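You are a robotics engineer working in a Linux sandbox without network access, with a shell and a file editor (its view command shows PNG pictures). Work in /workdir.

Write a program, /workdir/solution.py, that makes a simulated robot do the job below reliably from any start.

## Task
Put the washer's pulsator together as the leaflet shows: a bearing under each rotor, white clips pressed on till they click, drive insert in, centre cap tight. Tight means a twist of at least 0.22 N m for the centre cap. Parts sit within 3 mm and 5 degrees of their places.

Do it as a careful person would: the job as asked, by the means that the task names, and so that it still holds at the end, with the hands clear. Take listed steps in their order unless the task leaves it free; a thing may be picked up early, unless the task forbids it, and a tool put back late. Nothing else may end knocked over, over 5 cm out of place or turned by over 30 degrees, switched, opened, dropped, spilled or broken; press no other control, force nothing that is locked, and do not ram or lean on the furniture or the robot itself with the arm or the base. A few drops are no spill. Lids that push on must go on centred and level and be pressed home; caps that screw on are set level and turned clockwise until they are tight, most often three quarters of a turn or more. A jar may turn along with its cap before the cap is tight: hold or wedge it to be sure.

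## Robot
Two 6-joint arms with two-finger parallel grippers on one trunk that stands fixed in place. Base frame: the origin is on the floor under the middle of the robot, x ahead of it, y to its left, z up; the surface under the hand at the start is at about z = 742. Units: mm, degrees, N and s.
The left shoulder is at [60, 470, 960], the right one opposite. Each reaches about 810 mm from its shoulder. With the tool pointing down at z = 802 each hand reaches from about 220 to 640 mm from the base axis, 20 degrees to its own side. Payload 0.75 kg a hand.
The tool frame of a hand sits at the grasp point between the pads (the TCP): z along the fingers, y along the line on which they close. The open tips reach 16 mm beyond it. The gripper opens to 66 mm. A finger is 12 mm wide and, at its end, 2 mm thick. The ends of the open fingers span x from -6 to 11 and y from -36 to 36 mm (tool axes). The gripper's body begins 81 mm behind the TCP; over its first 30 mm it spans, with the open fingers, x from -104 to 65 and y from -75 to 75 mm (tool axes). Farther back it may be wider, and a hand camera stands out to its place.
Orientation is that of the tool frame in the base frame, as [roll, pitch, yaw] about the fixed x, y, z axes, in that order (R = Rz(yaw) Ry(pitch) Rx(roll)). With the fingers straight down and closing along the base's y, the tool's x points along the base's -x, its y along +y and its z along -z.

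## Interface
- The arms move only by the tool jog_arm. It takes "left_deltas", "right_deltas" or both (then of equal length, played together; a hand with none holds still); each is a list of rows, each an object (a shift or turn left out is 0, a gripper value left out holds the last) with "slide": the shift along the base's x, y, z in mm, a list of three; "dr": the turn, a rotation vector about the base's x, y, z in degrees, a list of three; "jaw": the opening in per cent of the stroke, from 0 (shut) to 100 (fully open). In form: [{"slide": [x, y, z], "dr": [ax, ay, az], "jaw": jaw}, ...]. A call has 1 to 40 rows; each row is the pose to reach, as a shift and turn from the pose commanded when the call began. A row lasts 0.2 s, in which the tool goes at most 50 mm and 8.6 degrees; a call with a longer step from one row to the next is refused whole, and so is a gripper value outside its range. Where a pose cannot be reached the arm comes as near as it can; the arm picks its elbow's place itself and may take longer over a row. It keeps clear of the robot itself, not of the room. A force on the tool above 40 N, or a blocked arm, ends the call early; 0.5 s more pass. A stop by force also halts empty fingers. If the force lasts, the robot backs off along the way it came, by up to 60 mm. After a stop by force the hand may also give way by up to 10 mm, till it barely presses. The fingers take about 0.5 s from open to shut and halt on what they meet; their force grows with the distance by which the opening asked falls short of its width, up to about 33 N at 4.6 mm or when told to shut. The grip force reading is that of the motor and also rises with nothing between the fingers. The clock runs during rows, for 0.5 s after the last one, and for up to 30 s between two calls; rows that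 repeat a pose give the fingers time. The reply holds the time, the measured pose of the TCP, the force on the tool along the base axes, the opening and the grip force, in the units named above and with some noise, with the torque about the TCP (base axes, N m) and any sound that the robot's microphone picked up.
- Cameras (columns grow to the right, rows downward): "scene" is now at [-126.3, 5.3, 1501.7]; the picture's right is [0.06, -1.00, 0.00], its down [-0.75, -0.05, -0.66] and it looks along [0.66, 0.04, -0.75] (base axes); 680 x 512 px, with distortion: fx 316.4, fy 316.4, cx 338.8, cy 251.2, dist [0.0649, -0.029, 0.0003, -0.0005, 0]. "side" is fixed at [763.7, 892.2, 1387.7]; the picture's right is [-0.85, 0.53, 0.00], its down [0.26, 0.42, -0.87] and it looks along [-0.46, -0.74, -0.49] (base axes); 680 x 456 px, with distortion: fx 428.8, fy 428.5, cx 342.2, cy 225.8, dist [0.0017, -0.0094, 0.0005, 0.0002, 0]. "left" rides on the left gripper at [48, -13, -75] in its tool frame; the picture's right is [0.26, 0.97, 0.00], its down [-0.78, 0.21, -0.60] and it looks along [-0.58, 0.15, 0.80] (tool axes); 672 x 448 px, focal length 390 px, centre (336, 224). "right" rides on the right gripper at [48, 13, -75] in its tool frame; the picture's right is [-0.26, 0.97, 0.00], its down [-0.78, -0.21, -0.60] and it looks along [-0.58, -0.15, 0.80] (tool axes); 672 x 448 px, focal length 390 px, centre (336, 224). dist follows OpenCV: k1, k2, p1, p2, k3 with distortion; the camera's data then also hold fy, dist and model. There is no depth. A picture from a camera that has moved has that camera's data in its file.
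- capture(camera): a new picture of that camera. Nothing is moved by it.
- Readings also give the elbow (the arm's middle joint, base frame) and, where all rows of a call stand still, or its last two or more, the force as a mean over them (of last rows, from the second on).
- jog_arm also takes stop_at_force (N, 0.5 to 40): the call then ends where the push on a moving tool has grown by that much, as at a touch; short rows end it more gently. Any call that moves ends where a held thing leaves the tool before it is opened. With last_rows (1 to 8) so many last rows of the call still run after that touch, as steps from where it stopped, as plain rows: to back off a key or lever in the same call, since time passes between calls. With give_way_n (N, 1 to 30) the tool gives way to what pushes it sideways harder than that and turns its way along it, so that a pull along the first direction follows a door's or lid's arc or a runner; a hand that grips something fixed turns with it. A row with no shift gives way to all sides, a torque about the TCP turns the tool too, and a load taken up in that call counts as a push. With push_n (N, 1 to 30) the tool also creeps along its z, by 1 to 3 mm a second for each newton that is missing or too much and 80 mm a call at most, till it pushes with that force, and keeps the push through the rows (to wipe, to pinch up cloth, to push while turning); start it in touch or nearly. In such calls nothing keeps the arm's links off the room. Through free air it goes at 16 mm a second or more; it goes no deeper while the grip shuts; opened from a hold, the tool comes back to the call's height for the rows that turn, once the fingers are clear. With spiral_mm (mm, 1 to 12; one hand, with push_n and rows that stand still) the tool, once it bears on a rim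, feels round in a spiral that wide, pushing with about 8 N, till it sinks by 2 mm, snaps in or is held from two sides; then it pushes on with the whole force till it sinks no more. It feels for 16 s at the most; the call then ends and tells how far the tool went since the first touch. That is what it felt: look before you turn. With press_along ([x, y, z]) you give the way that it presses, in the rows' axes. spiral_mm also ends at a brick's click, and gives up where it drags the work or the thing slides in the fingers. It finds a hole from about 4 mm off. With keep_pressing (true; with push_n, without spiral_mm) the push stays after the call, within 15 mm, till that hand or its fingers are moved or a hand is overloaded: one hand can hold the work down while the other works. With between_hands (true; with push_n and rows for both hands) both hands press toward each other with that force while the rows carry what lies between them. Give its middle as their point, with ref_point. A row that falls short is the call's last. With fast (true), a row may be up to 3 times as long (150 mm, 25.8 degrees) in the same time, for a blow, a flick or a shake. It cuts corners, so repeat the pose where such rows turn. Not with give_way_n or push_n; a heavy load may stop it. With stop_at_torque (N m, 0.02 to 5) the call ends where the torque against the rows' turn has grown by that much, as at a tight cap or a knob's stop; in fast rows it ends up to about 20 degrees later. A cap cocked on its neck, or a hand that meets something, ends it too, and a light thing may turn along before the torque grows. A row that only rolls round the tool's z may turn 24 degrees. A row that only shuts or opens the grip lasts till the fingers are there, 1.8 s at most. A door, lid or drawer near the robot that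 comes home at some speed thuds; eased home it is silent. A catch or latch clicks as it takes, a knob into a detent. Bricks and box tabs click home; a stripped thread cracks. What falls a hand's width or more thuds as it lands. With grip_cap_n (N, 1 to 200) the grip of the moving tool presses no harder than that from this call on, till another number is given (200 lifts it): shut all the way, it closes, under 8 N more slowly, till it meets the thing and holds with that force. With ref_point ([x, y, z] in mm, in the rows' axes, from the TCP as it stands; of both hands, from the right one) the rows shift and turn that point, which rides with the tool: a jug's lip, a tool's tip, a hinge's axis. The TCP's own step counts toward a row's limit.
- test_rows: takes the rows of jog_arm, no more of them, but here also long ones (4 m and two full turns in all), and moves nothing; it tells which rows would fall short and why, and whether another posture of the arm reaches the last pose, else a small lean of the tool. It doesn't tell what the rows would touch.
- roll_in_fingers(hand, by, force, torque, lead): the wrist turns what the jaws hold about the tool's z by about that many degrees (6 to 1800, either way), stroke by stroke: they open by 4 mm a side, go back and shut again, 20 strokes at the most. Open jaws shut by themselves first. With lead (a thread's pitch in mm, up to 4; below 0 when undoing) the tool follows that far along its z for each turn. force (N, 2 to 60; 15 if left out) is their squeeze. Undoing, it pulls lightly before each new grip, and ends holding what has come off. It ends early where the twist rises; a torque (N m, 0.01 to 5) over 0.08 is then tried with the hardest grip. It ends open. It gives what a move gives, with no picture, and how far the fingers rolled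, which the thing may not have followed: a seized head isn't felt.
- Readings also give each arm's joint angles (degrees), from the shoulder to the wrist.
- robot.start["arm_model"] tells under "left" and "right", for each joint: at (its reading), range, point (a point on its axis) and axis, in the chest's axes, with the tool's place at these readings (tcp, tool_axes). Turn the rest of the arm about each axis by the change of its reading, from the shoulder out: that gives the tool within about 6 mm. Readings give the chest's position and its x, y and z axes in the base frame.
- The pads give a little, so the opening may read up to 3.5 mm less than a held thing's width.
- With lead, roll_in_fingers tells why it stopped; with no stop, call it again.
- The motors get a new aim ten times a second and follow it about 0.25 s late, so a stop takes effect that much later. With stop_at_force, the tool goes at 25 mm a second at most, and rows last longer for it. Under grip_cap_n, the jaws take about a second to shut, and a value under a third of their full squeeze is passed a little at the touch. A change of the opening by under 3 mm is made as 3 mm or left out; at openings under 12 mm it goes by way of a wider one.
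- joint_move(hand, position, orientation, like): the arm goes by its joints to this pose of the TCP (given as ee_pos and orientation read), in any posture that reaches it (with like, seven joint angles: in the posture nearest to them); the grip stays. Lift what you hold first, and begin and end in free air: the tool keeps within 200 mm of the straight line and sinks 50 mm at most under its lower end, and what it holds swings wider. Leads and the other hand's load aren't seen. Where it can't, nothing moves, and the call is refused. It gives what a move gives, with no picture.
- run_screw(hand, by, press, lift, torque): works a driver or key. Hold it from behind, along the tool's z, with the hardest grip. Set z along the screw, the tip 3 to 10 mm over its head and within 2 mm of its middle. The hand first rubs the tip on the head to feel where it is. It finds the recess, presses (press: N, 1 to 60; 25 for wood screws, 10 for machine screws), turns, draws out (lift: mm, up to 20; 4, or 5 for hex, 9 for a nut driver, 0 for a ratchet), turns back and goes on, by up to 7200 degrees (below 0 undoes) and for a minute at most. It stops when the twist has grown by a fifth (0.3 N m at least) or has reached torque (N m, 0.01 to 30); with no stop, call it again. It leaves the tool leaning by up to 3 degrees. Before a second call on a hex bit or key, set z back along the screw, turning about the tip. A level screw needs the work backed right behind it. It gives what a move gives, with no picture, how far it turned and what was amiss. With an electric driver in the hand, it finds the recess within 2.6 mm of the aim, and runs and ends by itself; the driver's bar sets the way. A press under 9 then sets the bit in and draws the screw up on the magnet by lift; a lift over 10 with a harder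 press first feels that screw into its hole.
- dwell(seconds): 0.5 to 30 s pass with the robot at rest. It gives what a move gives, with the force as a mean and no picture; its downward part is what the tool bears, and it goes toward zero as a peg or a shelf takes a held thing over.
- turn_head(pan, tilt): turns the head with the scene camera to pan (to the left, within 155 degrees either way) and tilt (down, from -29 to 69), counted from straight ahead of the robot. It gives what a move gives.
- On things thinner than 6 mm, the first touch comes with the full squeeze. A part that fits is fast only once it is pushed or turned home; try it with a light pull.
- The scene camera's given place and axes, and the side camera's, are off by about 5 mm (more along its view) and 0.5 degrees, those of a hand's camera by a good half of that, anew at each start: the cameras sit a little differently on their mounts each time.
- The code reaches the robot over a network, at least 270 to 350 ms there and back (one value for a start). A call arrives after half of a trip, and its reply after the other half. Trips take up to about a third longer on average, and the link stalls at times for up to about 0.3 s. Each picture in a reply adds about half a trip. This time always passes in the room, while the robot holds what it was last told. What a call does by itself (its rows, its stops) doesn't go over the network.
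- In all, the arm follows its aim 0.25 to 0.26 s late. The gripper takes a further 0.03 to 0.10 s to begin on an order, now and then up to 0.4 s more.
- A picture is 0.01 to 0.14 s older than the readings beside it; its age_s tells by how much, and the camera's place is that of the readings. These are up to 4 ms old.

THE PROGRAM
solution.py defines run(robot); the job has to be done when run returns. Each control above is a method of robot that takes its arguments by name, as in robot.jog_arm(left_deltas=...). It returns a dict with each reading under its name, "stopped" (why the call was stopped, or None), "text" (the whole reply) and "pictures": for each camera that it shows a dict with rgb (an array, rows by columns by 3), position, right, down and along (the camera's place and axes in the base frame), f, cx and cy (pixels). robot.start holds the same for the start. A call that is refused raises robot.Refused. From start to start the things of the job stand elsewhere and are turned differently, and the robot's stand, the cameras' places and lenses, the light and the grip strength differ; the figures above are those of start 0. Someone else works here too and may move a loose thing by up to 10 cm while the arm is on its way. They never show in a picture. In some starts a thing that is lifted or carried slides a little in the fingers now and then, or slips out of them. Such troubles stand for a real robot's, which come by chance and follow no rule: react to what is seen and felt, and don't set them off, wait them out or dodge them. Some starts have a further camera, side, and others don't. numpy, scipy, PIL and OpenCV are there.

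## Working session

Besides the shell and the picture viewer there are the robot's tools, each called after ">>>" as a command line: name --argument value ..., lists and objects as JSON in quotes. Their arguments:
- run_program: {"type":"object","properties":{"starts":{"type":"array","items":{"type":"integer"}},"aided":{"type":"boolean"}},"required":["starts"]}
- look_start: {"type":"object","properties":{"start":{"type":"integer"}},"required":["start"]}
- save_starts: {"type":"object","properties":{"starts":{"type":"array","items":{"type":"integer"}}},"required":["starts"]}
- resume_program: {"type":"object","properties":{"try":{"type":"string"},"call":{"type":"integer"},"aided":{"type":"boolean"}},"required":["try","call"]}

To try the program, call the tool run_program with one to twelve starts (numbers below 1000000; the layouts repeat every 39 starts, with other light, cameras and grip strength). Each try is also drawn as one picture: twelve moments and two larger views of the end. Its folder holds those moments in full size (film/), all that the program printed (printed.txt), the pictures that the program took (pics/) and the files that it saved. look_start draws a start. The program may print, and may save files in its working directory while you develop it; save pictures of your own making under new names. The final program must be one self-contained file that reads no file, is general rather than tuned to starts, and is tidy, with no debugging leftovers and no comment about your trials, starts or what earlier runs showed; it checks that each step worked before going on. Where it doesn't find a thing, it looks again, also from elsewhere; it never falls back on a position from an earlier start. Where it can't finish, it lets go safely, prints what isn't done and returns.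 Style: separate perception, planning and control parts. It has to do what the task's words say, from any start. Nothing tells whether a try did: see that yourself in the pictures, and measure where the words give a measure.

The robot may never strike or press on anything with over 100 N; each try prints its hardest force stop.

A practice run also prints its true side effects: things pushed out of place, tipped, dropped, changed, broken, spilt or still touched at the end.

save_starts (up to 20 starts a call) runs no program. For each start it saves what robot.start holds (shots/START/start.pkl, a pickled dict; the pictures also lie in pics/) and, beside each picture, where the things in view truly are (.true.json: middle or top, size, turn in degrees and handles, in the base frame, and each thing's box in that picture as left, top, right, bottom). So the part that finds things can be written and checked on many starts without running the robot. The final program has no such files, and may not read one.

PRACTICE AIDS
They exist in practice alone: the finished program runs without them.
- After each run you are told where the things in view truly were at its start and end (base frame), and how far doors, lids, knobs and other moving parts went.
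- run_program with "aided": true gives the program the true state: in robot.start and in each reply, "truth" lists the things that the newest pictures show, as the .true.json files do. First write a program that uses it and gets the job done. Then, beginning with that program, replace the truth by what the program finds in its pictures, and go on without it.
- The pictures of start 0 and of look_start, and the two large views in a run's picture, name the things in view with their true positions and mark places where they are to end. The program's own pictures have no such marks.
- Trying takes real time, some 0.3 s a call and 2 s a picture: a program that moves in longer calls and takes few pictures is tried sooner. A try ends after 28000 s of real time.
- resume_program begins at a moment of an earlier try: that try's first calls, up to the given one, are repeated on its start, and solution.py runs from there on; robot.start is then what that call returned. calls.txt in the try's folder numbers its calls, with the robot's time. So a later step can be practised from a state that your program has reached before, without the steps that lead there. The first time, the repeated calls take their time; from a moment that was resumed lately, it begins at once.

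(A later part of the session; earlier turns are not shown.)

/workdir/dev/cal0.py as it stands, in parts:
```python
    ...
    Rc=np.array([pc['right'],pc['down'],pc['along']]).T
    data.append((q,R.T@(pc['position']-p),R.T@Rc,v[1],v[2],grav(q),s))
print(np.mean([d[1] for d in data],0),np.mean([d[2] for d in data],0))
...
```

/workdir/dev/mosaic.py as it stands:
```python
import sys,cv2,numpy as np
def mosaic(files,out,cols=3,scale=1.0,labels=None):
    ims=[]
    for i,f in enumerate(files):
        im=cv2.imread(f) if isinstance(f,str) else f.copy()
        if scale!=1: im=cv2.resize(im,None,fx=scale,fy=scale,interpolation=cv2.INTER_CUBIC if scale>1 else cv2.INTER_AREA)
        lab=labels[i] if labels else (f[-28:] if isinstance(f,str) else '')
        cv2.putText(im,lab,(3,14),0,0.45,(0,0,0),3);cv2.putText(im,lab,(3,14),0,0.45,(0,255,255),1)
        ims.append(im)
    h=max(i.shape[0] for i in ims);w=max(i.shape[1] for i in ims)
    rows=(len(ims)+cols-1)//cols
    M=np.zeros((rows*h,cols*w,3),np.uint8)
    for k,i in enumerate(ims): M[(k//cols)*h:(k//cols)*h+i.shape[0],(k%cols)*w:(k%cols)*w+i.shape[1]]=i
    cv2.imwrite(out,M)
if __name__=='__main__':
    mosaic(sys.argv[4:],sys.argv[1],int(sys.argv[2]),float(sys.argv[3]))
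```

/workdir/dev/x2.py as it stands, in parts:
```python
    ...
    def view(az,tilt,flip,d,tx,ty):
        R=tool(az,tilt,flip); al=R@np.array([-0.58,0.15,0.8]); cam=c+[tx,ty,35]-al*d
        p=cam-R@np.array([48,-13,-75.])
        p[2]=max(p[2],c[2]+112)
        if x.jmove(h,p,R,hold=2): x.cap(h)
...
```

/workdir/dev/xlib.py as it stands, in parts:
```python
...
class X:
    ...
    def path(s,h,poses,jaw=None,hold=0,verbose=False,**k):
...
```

View /workdir/tmp/m.png

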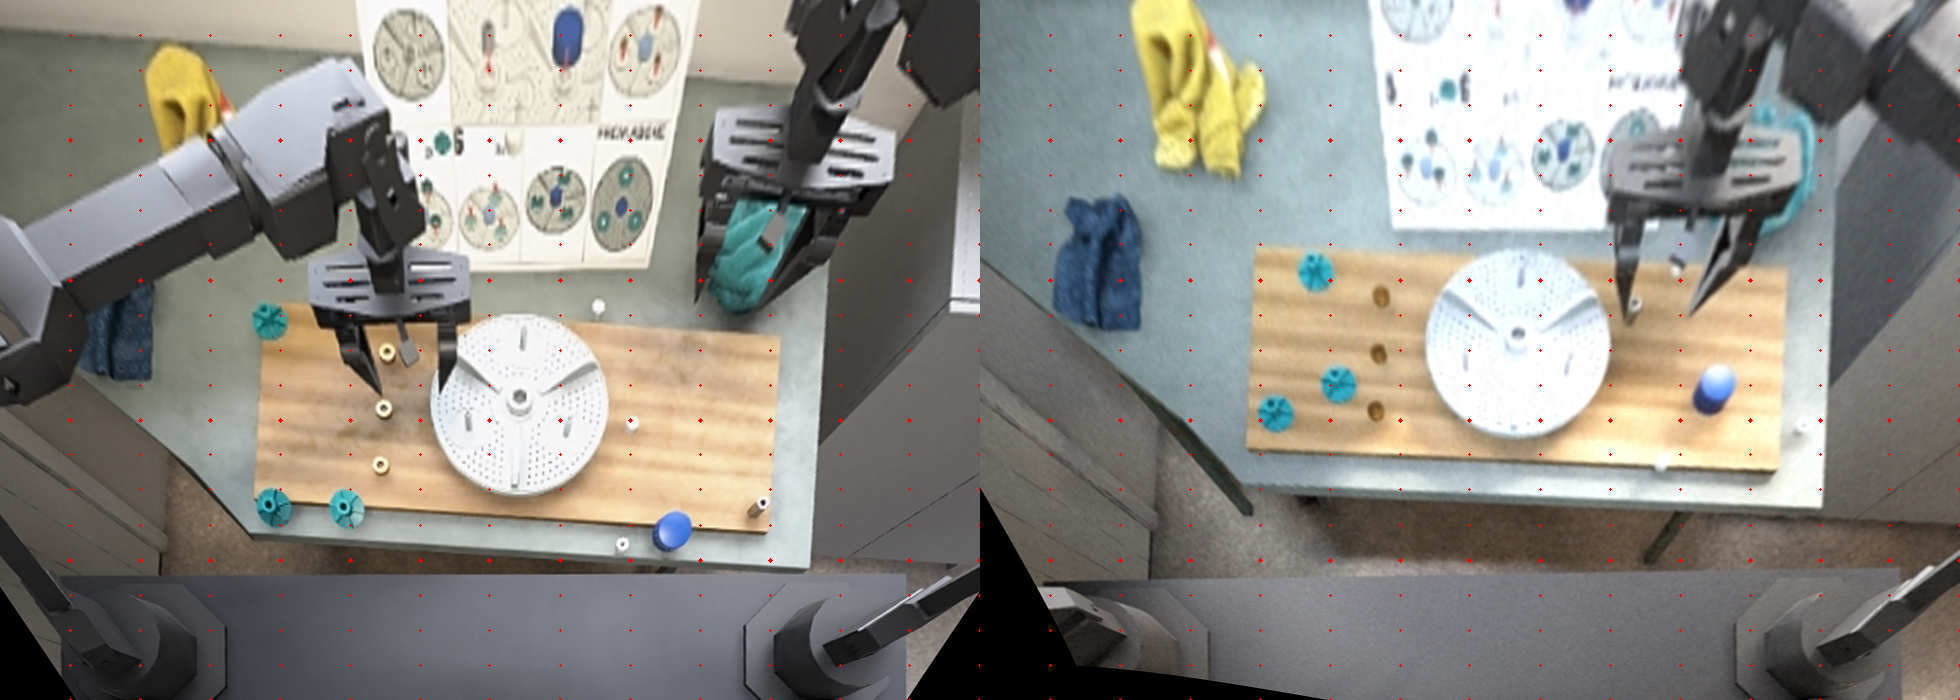

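View /workdir/tmp/m2.png

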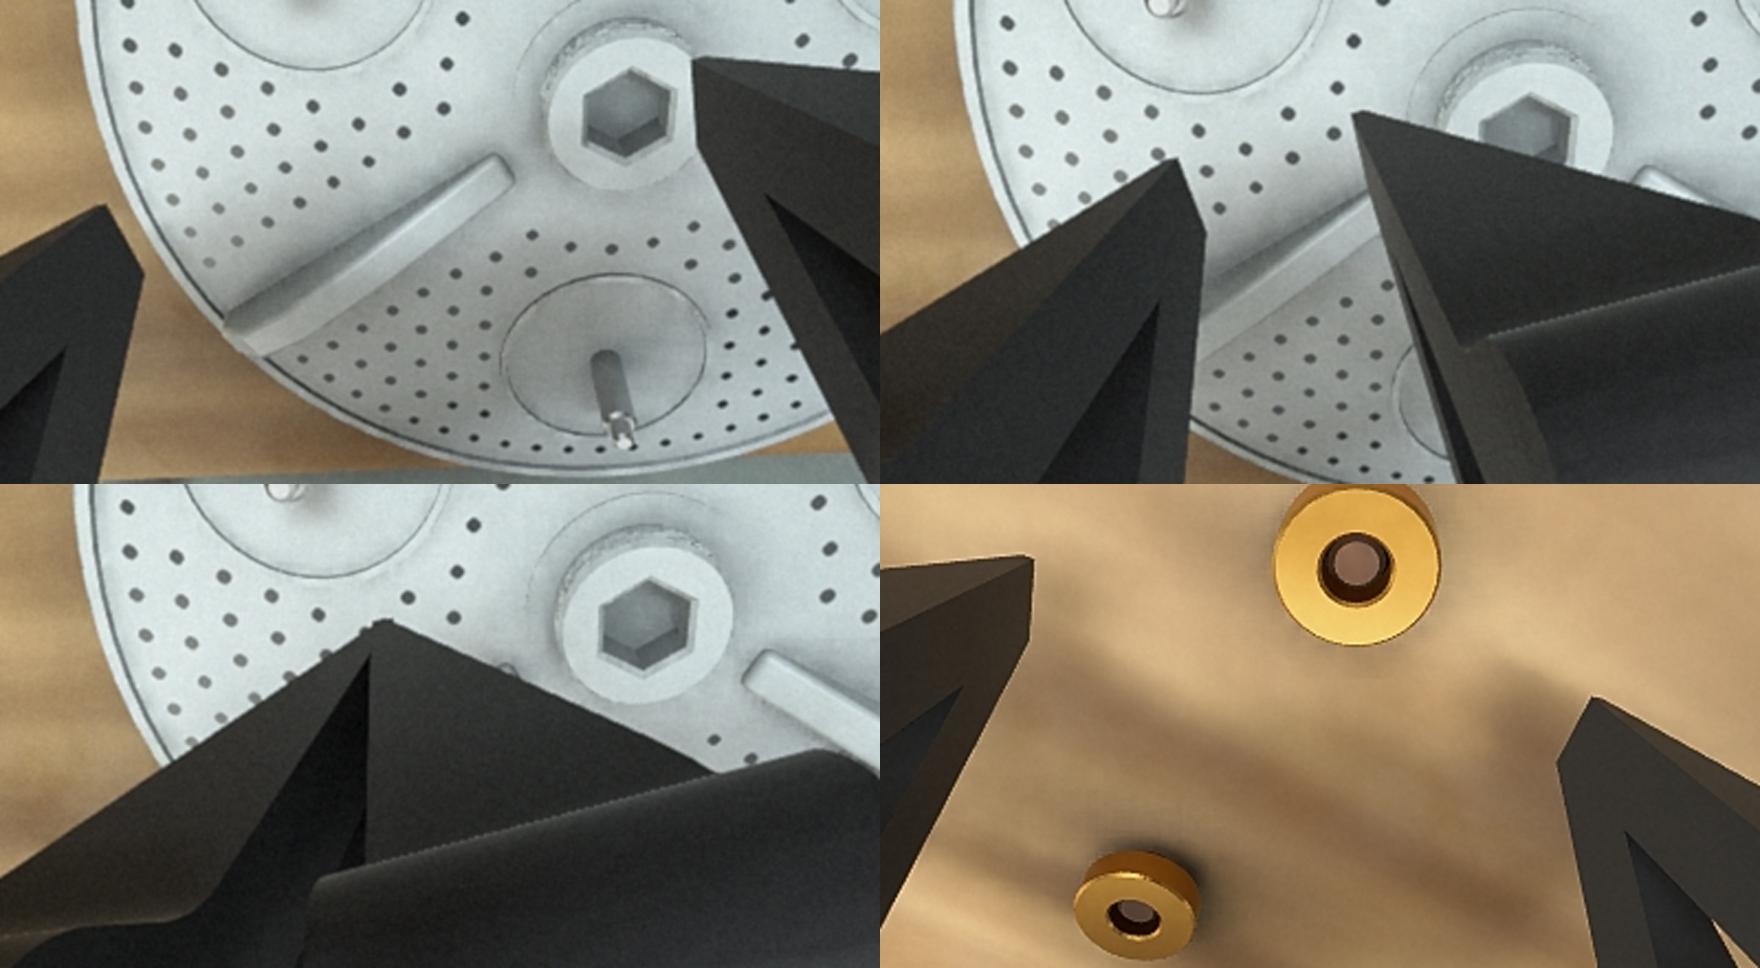

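```bash
cd /workdir; mkdir -p src; cat > src/00_head.py <<'E'
"""Assembles a washer's pulsator in the leaflet's order: insert, cap, bearings, rotors, clips.

Units are mm, degrees and N. The file has four parts: geometry, perception, planning, control.
"""
from dataclasses import dataclass, replace

import cv2
import numpy as np
from scipy import ndimage
from scipy.optimize import least_squares
from scipy.spatial import cKDTree

# ======================================================================================
# Geometry
# ======================================================================================

X, Y, Z = np.eye(3)


def norm(v):
    return float(np.linalg.norm(v))


def unit(v):
    return np.asarray(v, float) / max(norm(v), 1e-12)


def rot(vector):
    """Rotation matrix of a rotation vector."""
    return cv2.Rodrigues(np.radians(np.asarray(vector, float)))[0]


def rotvec(matrix):
    """Rotation vector of a rotation matrix."""
    skew = np.array([matrix[2, 1] - matrix[1, 2], matrix[0, 2] - matrix[2, 0], matrix[1, 0] - matrix[0, 1]])
    if np.trace(matrix) < -0.99:
        return np.degrees(cv2.Rodrigues(matrix)[0].ravel())
    return unit(skew) * np.degrees(np.arctan2(norm(skew), np.trace(matrix) - 1))


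def angle_between(a, b):
    return float(np.degrees(np.arctan2(norm(np.cross(a, b)), np.dot(a, b))))


def swing(a, b):
    """The smallest rotation that takes direction a to direction b."""
    axis = np.cross(a, b)
    return rot((unit(axis) if norm(axis) > 1e-9 else X) * angle_between(a, b))


def heading(v):
    return float(np.degrees(np.arctan2(v[1], v[0])))


def wrap(angle, period=360.0):
    return (angle + period / 2) % period - period / 2


def circle(radius, z, count=48, first=0.0):
    a = np.radians(first) + np.arange(count) * 2 * np.pi / count
    return np.column_stack([radius * np.cos(a), radius * np.sin(a), np.full(count, float(z))])


class Pose:
    """A rigid frame: origin p and axes R (columns)."""

    def __init__(self, p=(0, 0, 0), R=None):
        self.p = np.array(p, float)
        self.R = np.eye(3) if R is None else R

    def __matmul__(self, other):
        if isinstance(other, Pose):
            return Pose(self.p + self.R @ other.p, self.R @ other.R)
        return np.asarray(other, float) @ self.R.T + self.p

    @property
    def axis(self):
        return self.R[:, 2]

    def inverse(self):
        return Pose(-self.R.T @ self.p, self.R.T)

    def shifted(self, shift):
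        return Pose(self.p + shift, self.R)

    def turned(self, R, about):
        return Pose(about + R @ (self.p - about), R @ self.R)

    def toward(self, other, share):
        return Pose(self.p + share * (other.p - self.p), rot(share * rotvec(other.R @ self.R.T)) @ self.R)

    def gap_to(self, other):
        """Distance and angle to another pose."""
        return norm(other.p - self.p), norm(rotvec(other.R @ self.R.T))


# The arms: waist, shoulder, elbow, forearm roll, wrist pitch and tool roll.
SIDES = ("left", "right")
SHOULDER = {"left": np.array([60.0, 470.0, 960.0]), "right": np.array([60.0, -470.0, 960.0])}
UPPER_ARM, UPPER_ARM_CRANK, FOREARM, HAND = 305.7, 11.31, 299.9, 199.8
STROKE = 66.0
FINGER_TIP = 16.0


def forward(side, q, with_jacobian=False):
    """Tool pose at joint angles q; the Jacobian is per radian."""
    waist = rot(Z * q[0])
    elbow = SHOULDER[side] + waist @ rot(Y * (q[1] + UPPER_ARM_CRANK))[:, 2] * UPPER_ARM
    forearm = waist @ rot(Y * (q[1] + q[2]))
    wrist = elbow + forearm[:, 2] * FOREARM
    hand = forearm @ rot(Z * q[3]) @ rot(Y * q[4])
    tool = Pose(wrist + hand[:, 2] * HAND, hand @ rot(Z * q[5]))
    if not with_jacobian:
        return tool
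    axes = np.array([Z, waist[:, 1], waist[:, 1], forearm[:, 2], hand[:, 1], hand[:, 2]])
    pivots = np.array([SHOULDER[side], SHOULDER[side], elbow, wrist, wrist, wrist])
    return tool, np.vstack([np.cross(axes, tool.p - pivots).T, axes.T])


def stretch(side, tool):
    """Distance from the shoulder to the wrist."""
    return norm(tool.p - tool.axis * HAND - SHOULDER[side])


def inverse(side, tool):
    """Joint angles for a tool pose, elbow up; beyond the reach, those of the stretched arm."""
    wrist = tool.p - tool.axis * HAND - SHOULDER[side]
    span = min(norm(wrist), UPPER_ARM + FOREARM - 1e-3)
    slope = angle_between(Z, wrist)
    upper = np.degrees(np.arccos((UPPER_ARM ** 2 + span ** 2 - FOREARM ** 2) / (2 * UPPER_ARM * span)))
    lower = np.degrees(np.arccos((FOREARM ** 2 + span ** 2 - UPPER_ARM ** 2) / (2 * FOREARM * span)))
    m = (rot(Z * heading(wrist)) @ rot(Y * (slope + lower))).T @ tool.R
    return np.array([heading(wrist), slope - upper - UPPER_ARM_CRANK, upper + lower + UPPER_ARM_CRANK,
                     heading(m[:, 2]), angle_between(Z, m[:, 2]), heading([-m[2, 0], m[2, 1]])])


def hand_axes(facing, lean):
    """Tool axes with the fingers closing level: the camera faces that way, and the fingers lean out that way."""
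    return rot(Z * facing) @ rot(Y * (180 - lean))


# The disc's frame: origin in the middle of its dotted face, x through a peg.
DISC_RADIUS = 140.0
BOARD_TOP, BENCH_TOP = -28.0, -40.0
BOARD_HALF = np.array([160.0, 420.0])
PEGS = circle(88.0, 0.0, 3)
PEG_SHOULDER, PEG_TOP = 28.5, 36.0
HUB_TOP = 12.7
E
cat > src/10_camera.py <<'E'


# ======================================================================================
# Perception
# ======================================================================================

class View:
    """A picture together with the pose of its camera (axes: right, down, along)."""

    def __init__(self, picture, pose=None):
        self.picture = picture
        self.rgb = picture["rgb"]
        if pose is None:
            u, _, vt = np.linalg.svd(np.column_stack([picture[k] for k in ("right", "down", "along")]))
            pose = Pose(picture["position"], u @ vt)
        self.pose = pose
        self.focal = np.array([picture["f"], picture.get("fy", picture["f"])], float)
        self.centre = np.array([picture["cx"], picture["cy"]], float) - 0.5
        self.bulge = tuple(picture.get("dist", (0.0, 0.0)))[:2]

    def at(self, pose):
        return View(self.picture, pose)

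    def project(self, points):
        local = (points - self.pose.p) @ self.pose.R
        u = local[..., :2] / np.maximum(local[..., 2:], 1.0)
        if any(self.bulge):
            r2 = np.minimum((u ** 2).sum(-1, keepdims=True), 2.6)
            u = u * (1 + self.bulge[0] * r2 + self.bulge[1] * r2 ** 2)
        return u * self.focal + self.centre

    def rays(self, pixels):
        """Lines of sight through pixels of a picture without distortion."""
        u = (np.asarray(pixels, float) - self.centre) / self.focal
        return np.concatenate([u, np.ones_like(u[..., :1])], -1) @ self.pose.R.T

    def on_level(self, pixels, z):
        rays = self.rays(pixels)
        return self.pose.p + rays * (z - self.pose.p[2]) / np.minimum(rays[..., 2:], -1e-3)

    def inside(self, pixels, margin=0.0):
        return ((pixels >= margin) & (pixels <= np.array(self.rgb.shape[1::-1]) - 1 - margin)).all(-1)


def sample(image, pixels):
    """The image's values on a two-dimensional array of pixel positions."""
    pixels = np.clip(pixels, -1e4, 1e4).astype(np.float32)
    return cv2.remap(image, pixels, None, cv2.INTER_LINEAR, borderMode=cv2.BORDER_REPLICATE)


def disk(diameter):
    return cv2.getStructuringElement(cv2.MORPH_ELLIPSE, (int(diameter) | 1,) * 2)


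# ---- The disc ------------------------------------------------------------------------

def dot_pattern():
    """The drain holes in the disc's face: eight rings, left blank around the ribs and pegs."""
    dots = np.vstack([circle(r, 0.0, 3 * round(2 * np.pi * r / 34.5), 60.0) for r in 46 + 11.5 * np.arange(8)])
    off_rib = np.radians(wrap(np.degrees(np.arctan2(dots[:, 1], dots[:, 0])) - 60, 120))
    from_rib = np.hypot(dots[:, 0], dots[:, 1]) * np.abs(np.sin(off_rib))
    return dots[(from_rib > 17) & (cKDTree(PEGS).query(dots)[0] > 38)]


DOTS = dot_pattern()
DOT_TREE = cKDTree(DOTS)


def spot_disc(view, height):
    """Rough pose of the disc in an overview, as a white round on an oblong of wood; or None."""
    cell = 5.0
    gx, gy = np.meshgrid(np.arange(0, 1100, cell), np.arange(-1000, 1000, cell), indexing="ij")
    pixels = view.project(np.dstack([gx, gy, np.full_like(gx, height)]))
    top = sample(view.rgb, pixels).astype(np.float32) * view.inside(pixels)[..., None]
    warmth = (top[..., 0] - top[..., 2]) / (top.max(2) + 20)
    wood = np.clip((warmth - 0.14) / 0.12, 0, 1) * (top[..., 0] > 110)
    white = (1 - wood) * np.clip((top.min(2) - 110) / 70, 0, 1)
    face = disk(2 * DISC_RADIUS / cell).astype(np.float32)
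    whiteness = cv2.filter2D(white, -1, face / face.sum())
    kx, ky = np.mgrid[-95:96, -95:96] * cell
    best = (0.0, None)
    for yaw in np.arange(-60, 60, 1.5):
        local = np.dstack([kx, ky]) @ rot(Z * yaw)[:2, :2]
        beyond = (np.abs(local) - BOARD_HALF * 0.96).max(2)
        middle = np.hypot(kx, ky) < DISC_RADIUS
        board = (beyond < 0) & ~middle
        kernel = (board - 0.5 * ((beyond > 10) & (beyond < 40)) - 2.0 * middle) / board.sum()
        score = cv2.filter2D(wood, -1, kernel.astype(np.float32)) * whiteness
        at = np.unravel_index(score.argmax(), score.shape)
        if score[at] > best[0]:
            best = (score[at], Pose([gx[at], gy[at], height], rot(Z * yaw)))
    return best[1] if best[0] > 0.2 else None


def find_dots(rgb):
    """Middles of small dark spots on a light ground."""
    grey = cv2.GaussianBlur(rgb.astype(np.float32).mean(2), (0, 0), 0.8)
    ground = cv2.morphologyEx(grey, cv2.MORPH_CLOSE, np.ones((21, 21), np.uint8))
    depth = (1 - grey / np.maximum(ground, 1)) * (ground > 70)
    found = np.empty((0, 2))
    for level in (0.3, 0.14):
        count, labels, boxes, _ = cv2.connectedComponentsWithStats((depth > level).astype(np.uint8))
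        x, y, w, h, area = boxes.T
        keep = np.flatnonzero((area >= 4) & (np.maximum(w, h) <= 24) & (area >= 0.5 * w * h) & (x > 1) & (y > 1)
                              & (x + w < rgb.shape[1] - 1) & (y + h < rgb.shape[0] - 1))
        if len(keep):
            new = np.array(ndimage.center_of_mass(depth - level + 0.02, labels, keep))[:, ::-1]
            found = np.vstack([found, new[cKDTree(found).query(new)[0] > 4] if len(found) else new])
    return found


def _camera_from_dots(view, pixels, dots, guess, doubt):
    """Gauss-Newton steps for the camera's pose, drawn lightly toward the guess."""
    pose, u = view.pose, (pixels - view.centre) / view.focal
    pull = np.diag(np.repeat([1 / doubt, 300 / doubt], 3) ** 2) * (0.5 / view.focal[0]) ** 2
    for _ in range(2):
        local = pose.inverse() @ dots
        x, y, w, o = local[:, 0] / local[:, 2], local[:, 1] / local[:, 2], 1 / local[:, 2], np.zeros(len(dots))
        jac = np.vstack([np.column_stack([-w, o, x * w, x * y, -1 - x * x, y]),
                         np.column_stack([o, -w, y * w, 1 + y * y, -x * y, -x])])
        back = pose.inverse() @ guess
        step = np.linalg.solve(jac.T @ jac + pull, jac.T @ np.r_[u[:, 0] - x, u[:, 1] - y]
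                               + pull @ np.r_[back.p, np.radians(rotvec(back.R))])
        pose = pose @ Pose(step[:3], rot(np.degrees(step[3:])))
    return view.at(pose)


def camera_over_disc(view, disc, doubt):
    """The hand camera's pose in the disc's frame, from the dots; or None.

    doubt (mm) is how far the disc may appear from where the view's pose would put it.
    """
    guess = view.at(disc.inverse() @ view.pose)
    pixels = find_dots(view.rgb)
    pixels = pixels[np.linalg.norm(guess.on_level(pixels, 0.0), axis=1) < DISC_RADIUS + doubt]
    if len(pixels) < 12:
        return None
    flat = guess.on_level(pixels, 0.0)
    irregular = np.abs(cKDTree(flat).query(flat, 5)[0][:, 1:] - 11.8).max(1)
    fits = []
    for seed in np.argsort(irregular + np.linalg.norm(flat - guess.pose.p, axis=1) / 100)[:12:4]:
        spread = np.linalg.norm(flat - flat[seed], axis=1)
        for match in DOT_TREE.query_ball_point(flat[seed], doubt):
            fit = guess.at(guess.pose.shifted(DOTS[match] - flat[seed]))
            for radius, slack in ((20, 3), (35, 3), (60, 3), (100, 3), (160, 2.5), (400, 2), (400, 1), (400, 0.5)):
                miss, nearest = DOT_TREE.query(fit.on_level(pixels, 0.0))
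                good = (miss < slack) & (spread < radius)
                if good.sum() < 4:
                    break
                fit = _camera_from_dots(fit, pixels[good], DOTS[nearest[good]], guess.pose, doubt / 2)
            else:
                fits.append((int(good.sum()), fit.pose))
    if not fits:
        return None
    count, pose = max(fits, key=lambda fit: fit[0])
    rival = max((n for n, other in fits if pose.gap_to(other)[0] > 4), default=0)
    return pose if count >= max(12, 1.3 * rival, 0.3 * len(pixels)) else None
E
cat > dev/t_spot.py <<'E'
import sys,pickle,json,time; sys.path.insert(0,'dev')
from load import *
for s in range(39):
    d=pickle.load(open(f'shots/{s}/start.pkl','rb')); b=[t for t in json.load(open(f'shots/{s}/pics/000_scene.true.json'))['things'] if 'board' in t['name']][0]
    T=Pose(b['centre'][:2]+[b['foot_top_z'][0]+40],rot(Z*(b['yaw']+90)))
    t=time.time();P=spot_disc(View(d['pictures']['scene']),780.)
    o=f"{s} {(P.p-T.p).round()} {wrap(heading(P.R[:,0])-b['yaw']-90)} {time.time()-t:.1f}s"
    for h in SIDES:
        v=View(d['pictures'][h]); c=camera_over_disc(v,P,60)
        o+=' | '+('-' if c is None else f"{((T@c).p-v.pose.p).round()} {(T@c).gap_to(v.pose)[1]:.1f}")
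    print(o,f'{time.time()-t:.1f}s')
E
cat > dev/load.py <<'E'
import glob as _g, warnings
for _f in sorted(_g.glob('/workdir/src/*.py')): exec(compile(open(_f).read(),_f,'exec'))
np.set_printoptions(suppress=True,linewidth=200,precision=2)
from mosaic import mosaic
__all__=[k for k in globals() if not k.startswith('__')]
E
python3 dev/t_spot.py | tr -s ' '
```

```text
0 [-11. 6. -2.] 0.0 0.5s | [-4. -3. 2.] 3.6 | - 0.8s
1 [-7. 0. 6.] 3.0 0.5s | [ 3. 4. -2.] 1.8 | [ 6. -9. 10.] 3.8 0.8s
2 [-10. 8. 10.] -0.5 0.5s | [ 2. -1. 3.] 1.7 | [1. 8. 1.] 5.2 0.7s
3 [-9. 0. -8.] -0.5 0.5s | [-10. -11. -0.] 3.6 | [-7. 0. 3.] 3.6 0.7s
4 [ 1. 3. -2.] 1.5 0.5s | - | [-3. 3. 4.] 5.8 0.7s
5 [-10. -7. 3.] 3.0 0.4s | [ 1. -0. 3.] 2.5 | [ 2. -11. 8.] 6.8 0.6s
6 [-7. -5. 8.] -4.0 0.5s | [-2. -0. -4.] 3.1 | [-3. -0. 2.] 1.8 0.7s
7 [-17. -7. 4.] 1.0 0.5s | [11. 4. 2.] 3.1 | [-8. 5. 8.] 4.1 0.7s
8 [-1. 9. -6.] -1.0 0.5s | - | - 0.6s
9 [-29. -6. 4.] -0.5 0.5s | [11. 2. -3.] 3.5 | [-1. 1. 1.] 1.4 0.8s
10 [-4. -5. 8.] -1.5 0.5s | [1. 1. 2.] 1.0 | [ 7. -4. 4.] 5.6 0.7s
11 [-23. -6. 2.] 0.5 0.5s | [5. 2. 2.] 2.1 | - 0.8s
12 [-7. 2. 1.] 0.5 0.5s | [-1. 4. 7.] 3.2 | [2. 0. 1.] 2.2 0.7s
13 [-17. 2. 7.] -1.5 0.5s | [-4. -5. -2.] 3.4 | [ 1. 1. -1.] 2.5 0.8s
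14 [-10. 2. -9.] -0.5 0.5s | [-2. -1. 4.] 1.7 | [0. 1. 4.] 1.7 0.8s
15 [-9. 0. -8.] 3.5 0.5s | - | [ 7. -4. -7.] 3.8 0.7s
16 [-5. -1. 5.] 2.5 0.5s | [-4. -0. 4.] 0.7 | [-2. 5. -5.] 3.1 0.8s
17 [-7. 0. 6.] 2.0 0.5s | [-7. -6. 1.] 2.2 | [0. 1. 6.] 0.6 0.7s
18 [-10. -3. 7.] -0.5 0.5s | [ 5. -1. -0.] 3.1 | - 0.7s
19 [-3. 5. -4.] 3.0 0.5s | - | [ 1. -4. 0.] 1.7 0.7s
20 [8. 1. 2.] -0.5 0.5s | [ 0. -3. 4.] 1.0 | [ 2. 2. -2.] 3.5 0.8s
21 [-11. 1. -4.] 3.0 0.5s | [4. 2. 4.] 1.6 | [2. 3. 4.] 6.7 0.8s
22 [ -5. -11. 3.] 0.0 0.5s | [-3. -1. 8.] 5.0 | - 0.7s
23 [-24. -6. 5.] -3.0 0.5s | [ 3. -1. -0.] 1.5 | [-4. 1. 5.] 2.2 0.8s
24 [-24. 13. 9.] -0.5 0.5s | [-3. 1. 4.] 0.5 | [ 1. -4. 1.] 5.4 0.7s
25 [-11. -4. -1.] 0.5 0.5s | [ 4. 6. -3.] 2.3 | [-4. 8. -0.] 2.0 0.8s
26 [-18. -6. 2.] 0.0 0.5s | [ 5. -1. -0.] 5.8 | - 0.7s
27 [-4. 13. -4.] 1.0 0.5s | [-1. 4. 2.] 4.2 | [ 5. 2. -2.] 5.7 0.8s
28 [-14. -2. -4.] -2.0 0.5s | [-0. -0. 0.] 1.4 | [ 7. -7. 3.] 1.8 0.7s
29 [ -8. -11. -5.] 1.5 0.5s | [ 1. -2. 1.] 1.0 | [4. 2. 4.] 3.2 0.8s
30 [-12. 13. 0.] 4.5 0.5s | [-2. -5. -2.] 1.7 | [-0. -3. -2.] 2.6 0.8s
31 [-11. -3. 10.] 1.0 0.5s | [7. 2. 2.] 3.1 | [-6. 8. 0.] 2.0 0.8s
32 [-1. -1. -6.] 1.5 0.5s | [ 5. -0. -3.] 1.2 | [-5. 3. 1.] 2.4 0.7s
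33 [ 9. 2. -8.] 1.5 0.5s | [3. 0. 0.] 5.8 | [-0. -2. 0.] 5.1 0.8s
34 [ 9. -11. -7.] -1.5 0.5s | [0. 6. 0.] 3.9 | [10. -2. -3.] 1.8 0.7s
35 [-3. 1. 1.] -2.5 0.5s | [ -4. -10. -7.] 6.3 | [-2. 5. -2.] 4.2 0.8s
36 [-7. -2. -8.] 1.5 0.5s | [ 3. -5. -2.] 2.6 | [-8. -2. 9.] 4.0 0.7s
37 [-23. -3. -8.] 0.5 0.5s | - | [ 2. 5. -5.] 2.8 0.7s
38 [-7. 6. 0.] -1.5 0.5s | [-0. -5. -3.] 3.6 | - 0.7s
```

```bash
cd /workdir; cat > src/20_calib.py <<'E'


# ---- Calibration ---------------------------------------------------------------------

class ArmErrors:
    """How an arm differs from its readings: joint offsets, sag, and the camera's seat on its mount."""

    SPREAD = np.array([2, 1.5, 1.5, 3, 3, 3, 0.6, 0.4, 3, 3, 3, 0.3, 0.3, 0.3])

    def __init__(self, side, mount, values=None):
        self.side, self.given_mount = side, mount
        self.values = np.zeros(len(self.SPREAD)) if values is None else values
        self.mount = Pose(mount.p + self.values[8:11], rot(self.values[11:14]) @ mount.R)

    def offsets(self, q):
        upper, fore = np.sin(np.radians([q[1] + UPPER_ARM_CRANK, q[1] + q[2]]))
        hand = np.sin(np.radians(q[1] + q[2] + q[4] * np.cos(np.radians(q[3]))))
        loads = np.array([0.65 * upper + 0.35 * fore + 0.1 * hand, 0.8 * fore + 0.25 * hand]) - 0.7
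        return self.values[:6] + np.r_[0, self.values[6:8] * loads, 0, 0, 0]

    def tool(self, q):
        """Where the tool truly is at these readings."""
        return forward(self.side, q + self.offsets(q))

    def readings(self, tool):
        """The readings at which the tool truly has this pose."""
        q = inverse(self.side, tool)
        return q - self.offsets(q - self.values[:6])


class Calibration:
    """Estimates the disc's pose and both arms' errors from hand-camera sightings of the disc."""

    def __init__(self, mounts):
        self.errors = {side: ArmErrors(side, mounts[side]) for side in SIDES}
        self.sightings = []
        self.camera_seats = {}
        self.rough_disc = self.disc = None

    def _unpack(self, x):
        disc = Pose(self.rough_disc.p + x[:3], rot(Z * x[3]) @ self.rough_disc.R)
        return disc, {side: ArmErrors(side, self.errors[side].given_mount, values)
                      for side, values in zip(SIDES, np.split(x[4:], 2))}

    def _misfit(self, x):
        disc, errors = self._unpack(x)
        terms = [x / np.r_[25, 25, 15, 4, ArmErrors.SPREAD, ArmErrors.SPREAD]]
        for side, q, camera in self.sightings:
            seen = errors[side].tool(q) @ errors[side].mount @ camera.inverse()
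            terms += [(seen.p - disc.p) / 0.6, rotvec(seen.R @ disc.R.T) / 0.12]
        terms += [(errors[side].mount.p - seat) / 0.25 for side, seat in self.camera_seats.items()]
        return np.concatenate(terms)

    def solve(self):
        yaw = rotvec(self.disc.R @ self.rough_disc.R.T)[2]
        x = np.concatenate([self.disc.p - self.rough_disc.p, [yaw]] + [self.errors[side].values for side in SIDES])
        self.disc, self.errors = self._unpack(least_squares(self._misfit, x, loss="soft_l1", f_scale=3, max_nfev=15).x)
E
cat > src/60_arm.py <<'E'


# ======================================================================================
# Control
# ======================================================================================

class Trouble(Exception):
    """A step did not work."""


class Link:
    """The line to the robot; keeps its newest readings."""

    def __init__(self, robot):
        self.robot = robot
        self.readings = robot.start

    def call(self, name, **arguments):
        try:
            reply = getattr(self.robot, name)(**arguments)
        except self.robot.Refused as refusal:
            raise Trouble(f"{name} was refused: {refusal}") from refusal
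        if "left_ee_pos" in reply:
            self.readings = reply
        return reply

    def view(self, camera):
        return View(self.call("capture", camera=camera)["pictures"][camera])

    def read_pose(self, side):
        roll, pitch, yaw = self.readings[f"{side}_orientation"]
        return Pose(self.readings[f"{side}_ee_pos"], rot(Z * yaw) @ rot(Y * pitch) @ rot(X * roll))


class JointPlay:
    """Friction leaves a moving joint behind its command; a small Kalman filter learns by how much."""

    def __init__(self):
        self.width = np.array([0.25, 1.0, 0.45, 0.3, 0.3, 0.4])
        self.limits = (self.width * 0.3, self.width * 3)
        self.doubt = np.array([np.diag([1.0, (0.3 * w) ** 2]) for w in self.width])

    def forget(self, distance):
        self.doubt[:, 0, 0] += 0.0002 + min(distance / 300, 1.5) ** 2
        self.doubt[:, 1, 1] += (0.02 * self.width) ** 2 * (1 + min(distance / 20, 15))

    def learn(self, miss, way):
        """Takes in each joint's miss after a move that way; returns the share due to the command's own offset."""
        offset = np.zeros(6)
        for j in np.flatnonzero(way):
            effect = np.array([1.0, -way[j]])
            gain = self.doubt[j] @ effect / (effect @ self.doubt[j] @ effect + 0.0006)
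            self.doubt[j] -= np.outer(gain, effect @ self.doubt[j])
            offset[j] = gain[0] * miss[j]
            self.width[j] += gain[1] * miss[j]
        self.width = np.clip(self.width, *self.limits)
        return offset


class Arm:
    """Moves one arm through true (calibrated) tool poses."""

    STIFFNESS = np.array([43.0, 265.0, 227.0, 78.0, 37.0, 10.4]) * 1000    # N mm per radian
    ROW_SHIFT, ROW_TURN, ROWS = 48.0, 8.3, 40

    def __init__(self, link, side, calibration):
        self.link, self.side, self.calibration = link, side, calibration
        self.play = JointPlay()
        self.aim = link.read_pose(side)
        self.q = self._joints_at(self.aim)

    errors = property(lambda self: self.calibration.errors[self.side])
    pose = property(lambda self: self.errors.tool(self.q))
    gap = property(lambda self: self.link.readings[f"{self.side}_finger_gap"])
    force = property(lambda self: np.array(self.link.readings.get(f"{self.side}_mean force")
                                           or self.link.readings[f"{self.side}_force"]))
    torque = property(lambda self: np.array(self.link.readings[f"{self.side}_torque"]))

    def _joints_at(self, read):
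        """The joint readings, sharpened by the finer reading of the tool's pose."""
        q = np.delete(np.array(self.link.readings[f"{self.side}_joint angles"], float), 2)
        q *= (-1, 1, 1, -1, 1, -1) if self.side == "left" else 1
        tool, jac = forward(self.side, q, with_jacobian=True)
        jac[:3] = np.radians(jac[:3])
        miss = np.r_[read.p - tool.p, rotvec(read.R @ tool.R.T)]
        return q + np.linalg.solve(jac.T @ jac + np.eye(6), jac.T @ miss)

    def look(self):
        """A picture from the hand's camera, with the camera's calibrated pose."""
        view = self.link.view(self.side)
        self.q = self._joints_at(view.pose @ self.errors.given_mount.inverse())
        return view.at(self.pose @ self.errors.mount)

    def _send(self, aims, opening, **options):
        """Plays commanded poses; returns why the robot stopped early, or None."""
        steps, last = [], self.aim
        for aim in aims:
            shift, turn = last.gap_to(aim)
            count = int(max(shift / self.ROW_SHIFT, turn / self.ROW_TURN)) + 1
            steps += [last.toward(aim, (i + 1) / count) for i in range(count)]
            last = aim
        jaw = {} if opening is None else {"jaw": float(np.clip(100 * opening / STROKE, 0, 100))}
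        for first in range(0, len(steps), self.ROWS):
            batch = steps[first:first + self.ROWS]
            rows = [{"slide": (step.p - self.aim.p).tolist(), "dr": rotvec(step.R @ self.aim.R.T).tolist(), **jaw}
                    for step in batch]
            stopped = self.link.call("jog_arm", **{f"{self.side}_deltas": rows}, **options)["stopped"]
            self.aim, self.q = batch[-1], self._joints_at(self.link.read_pose(self.side))
            if stopped:
                self.aim = forward(self.side, self.q)
                self.play.forget(np.inf)
                return stopped
        return None

    def follow(self, poses, opening=None, free=True, rest=2, push=None, **options):
        """Passes through the poses, one a row, leading each joint by its play.

        free says that nothing is touched, so that the miss at the end teaches the play.
        push is a force (N) for the tool to exert, built up over the rows.
        """
        begin, q = self.pose, self.q
        lead, way, aims = inverse(self.side, self.aim) - q, np.zeros(6), []
        lead = np.clip(lead, -self.play.width, self.play.width)
        for i, pose in enumerate(poses):
            target = self.errors.readings(pose)
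            moving = np.abs(target - q) > 0.025
            way = np.where(moving, np.sign(target - q), way)
            q = np.where(moving, target, q)
            lead = np.where(way != 0, way * self.play.width, lead)
            command = q + lead
            if push is not None:
                wind = np.degrees(forward(self.side, q, with_jacobian=True)[1][:3].T @ push / self.STIFFNESS)
                command = target + (wind + np.clip(3 * wind, -self.play.width, self.play.width)) * (i + 1) / len(poses)
            aims.append(forward(self.side, command))
        stopped = self._send(aims + aims[-1:] * rest, opening, **options)
        self.play.forget(np.dot(begin.gap_to(self.pose), (1, 3)))
        if free and not stopped:
            self.aim = forward(self.side, command + self.play.learn(self.q - q, way))
        return stopped

    def line(self, goal, step=25.0, start=None, **options):
        """Moves straight to a pose."""
        start = start or self.pose
        shift, turn = start.gap_to(goal)
        count = int(max(shift / step, turn / min(7.0, step))) + 1
        return self.follow([start.toward(goal, (i + 1) / count) for i in range(count)], **options)

    def sweep(self, goal, floor, **options):
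        """Moves to a pose by the joints, keeping the tool above the floor."""
        first, last = inverse(self.side, self.pose), inverse(self.side, goal)
        floor = min(floor, self.pose.p[2], goal.p[2])
        poses = [self.pose]
        for share in np.linspace(0, 1, 240):
            pose = forward(self.side, first + share * (last - first))
            pose.p[2] = max(pose.p[2], floor)
            shift, turn = poses[-1].gap_to(pose)
            if shift > 35 or turn > 6.8:
                poses.append(pose)
        return self.follow(poses[1:] + [goal], **options)

    def settle(self, goal, within=0.4, tries=5):
        """Closes in on a nearby pose in free air; returns whether it got there."""
        for attempt in range(tries + 1):
            miss = goal.p - self.pose.p
            if norm(miss * (1, 1, 0.5)) < within and self.pose.gap_to(goal)[1] < 2 * within:
                return True
            if attempt < tries and self.line(goal, step=6.0):
                break
        return False

    def set_opening(self, opening, rest=1, **options):
        return self._send([self.aim] * (1 + rest), opening, **options)
E
cat > dev/x4.py <<'E'
import pickle
np.set_printoptions(suppress=True,linewidth=200,precision=2)
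def run(robot):
    link=Link(robot)
    cal=Calibration({s:link.read_pose(s).inverse()@View(robot.start['pictures'][s]).pose for s in SIDES})
    arms={s:Arm(link,s,cal) for s in SIDES}
    park={s:Pose(SHOULDER[s]*[1,1.12,1]+[190,0,10],hand_axes(0,0)) for s in SIDES}
    for s in SIDES: arms[s].sweep(park[s],950)
    sc=link.view('scene'); cal.rough_disc=cal.disc=spot_disc(sc,780.)
    D=[]
    for s in SIDES:
        a=arms[s]; az=heading(cal.disc.p-SHOULDER[s])
        for k,(daz,lean,dist) in enumerate([(0,0,330),(0,25,300),(-70,0,230),(-150,-30,220),(-150,-15,350),(70,0,230),(150,-30,250)]):
            R=hand_axes(az+daz,lean); m=a.errors.mount
            g=Pose(cal.disc.p-R@m.axis*dist-R@m.p,R); g.p[2]=max(g.p[2],cal.disc.p[2]+90)
            while stretch(s,g)>580: g=g.shifted(-rot(Z*az)[:,0]*5)
            a.sweep(g,900,rest=3); v=a.look()
            c=camera_over_disc(v,cal.disc,60 if k<2 else 30)
            print(s,k,'miss',a.pose.p-g.p,'play',a.play.width,None if c is None else np.r_[(cal.disc@c).p-v.pose.p,(cal.disc@c).gap_to(v.pose)[1]])
            D.append((s,a.q,v.picture,None if c is None else (c.p,c.R)))
            if c is not None: cal.sightings.append((s,a.q,c)); cal.solve()
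        print(cal.disc.p,heading(cal.disc.R[:,0])-90,cal.errors[s].values)
        for d in ([0,0,0],[0,0,-10],[2,0,-10],[2,-2,-14],[0,0,-18],[0,0,-22]):
            G=g.shifted(d); o=''
            for i in range(3):
                a.line(G,step=6); o+=str(a.pose.p-G.p)
            v=a.look(); c=camera_over_disc(v,cal.disc,10)
            D.append((s,a.q,v.picture,None if c is None else (c.p,c.R)))
            print(d,o,'seen',None if c is None else (cal.disc@c@a.errors.mount.inverse()).p-a.pose.p)
        print(a.play.width)
        a.sweep(park[s],950)
    pickle.dump((D,sc.picture,{s:(cal.errors[s].given_mount.p,cal.errors[s].given_mount.R,cal.errors[s].values) for s in SIDES}),open('cal.pkl','wb'))
E
cat src/*.py dev/x4.py > solution.py
```

```text
(no output)
```

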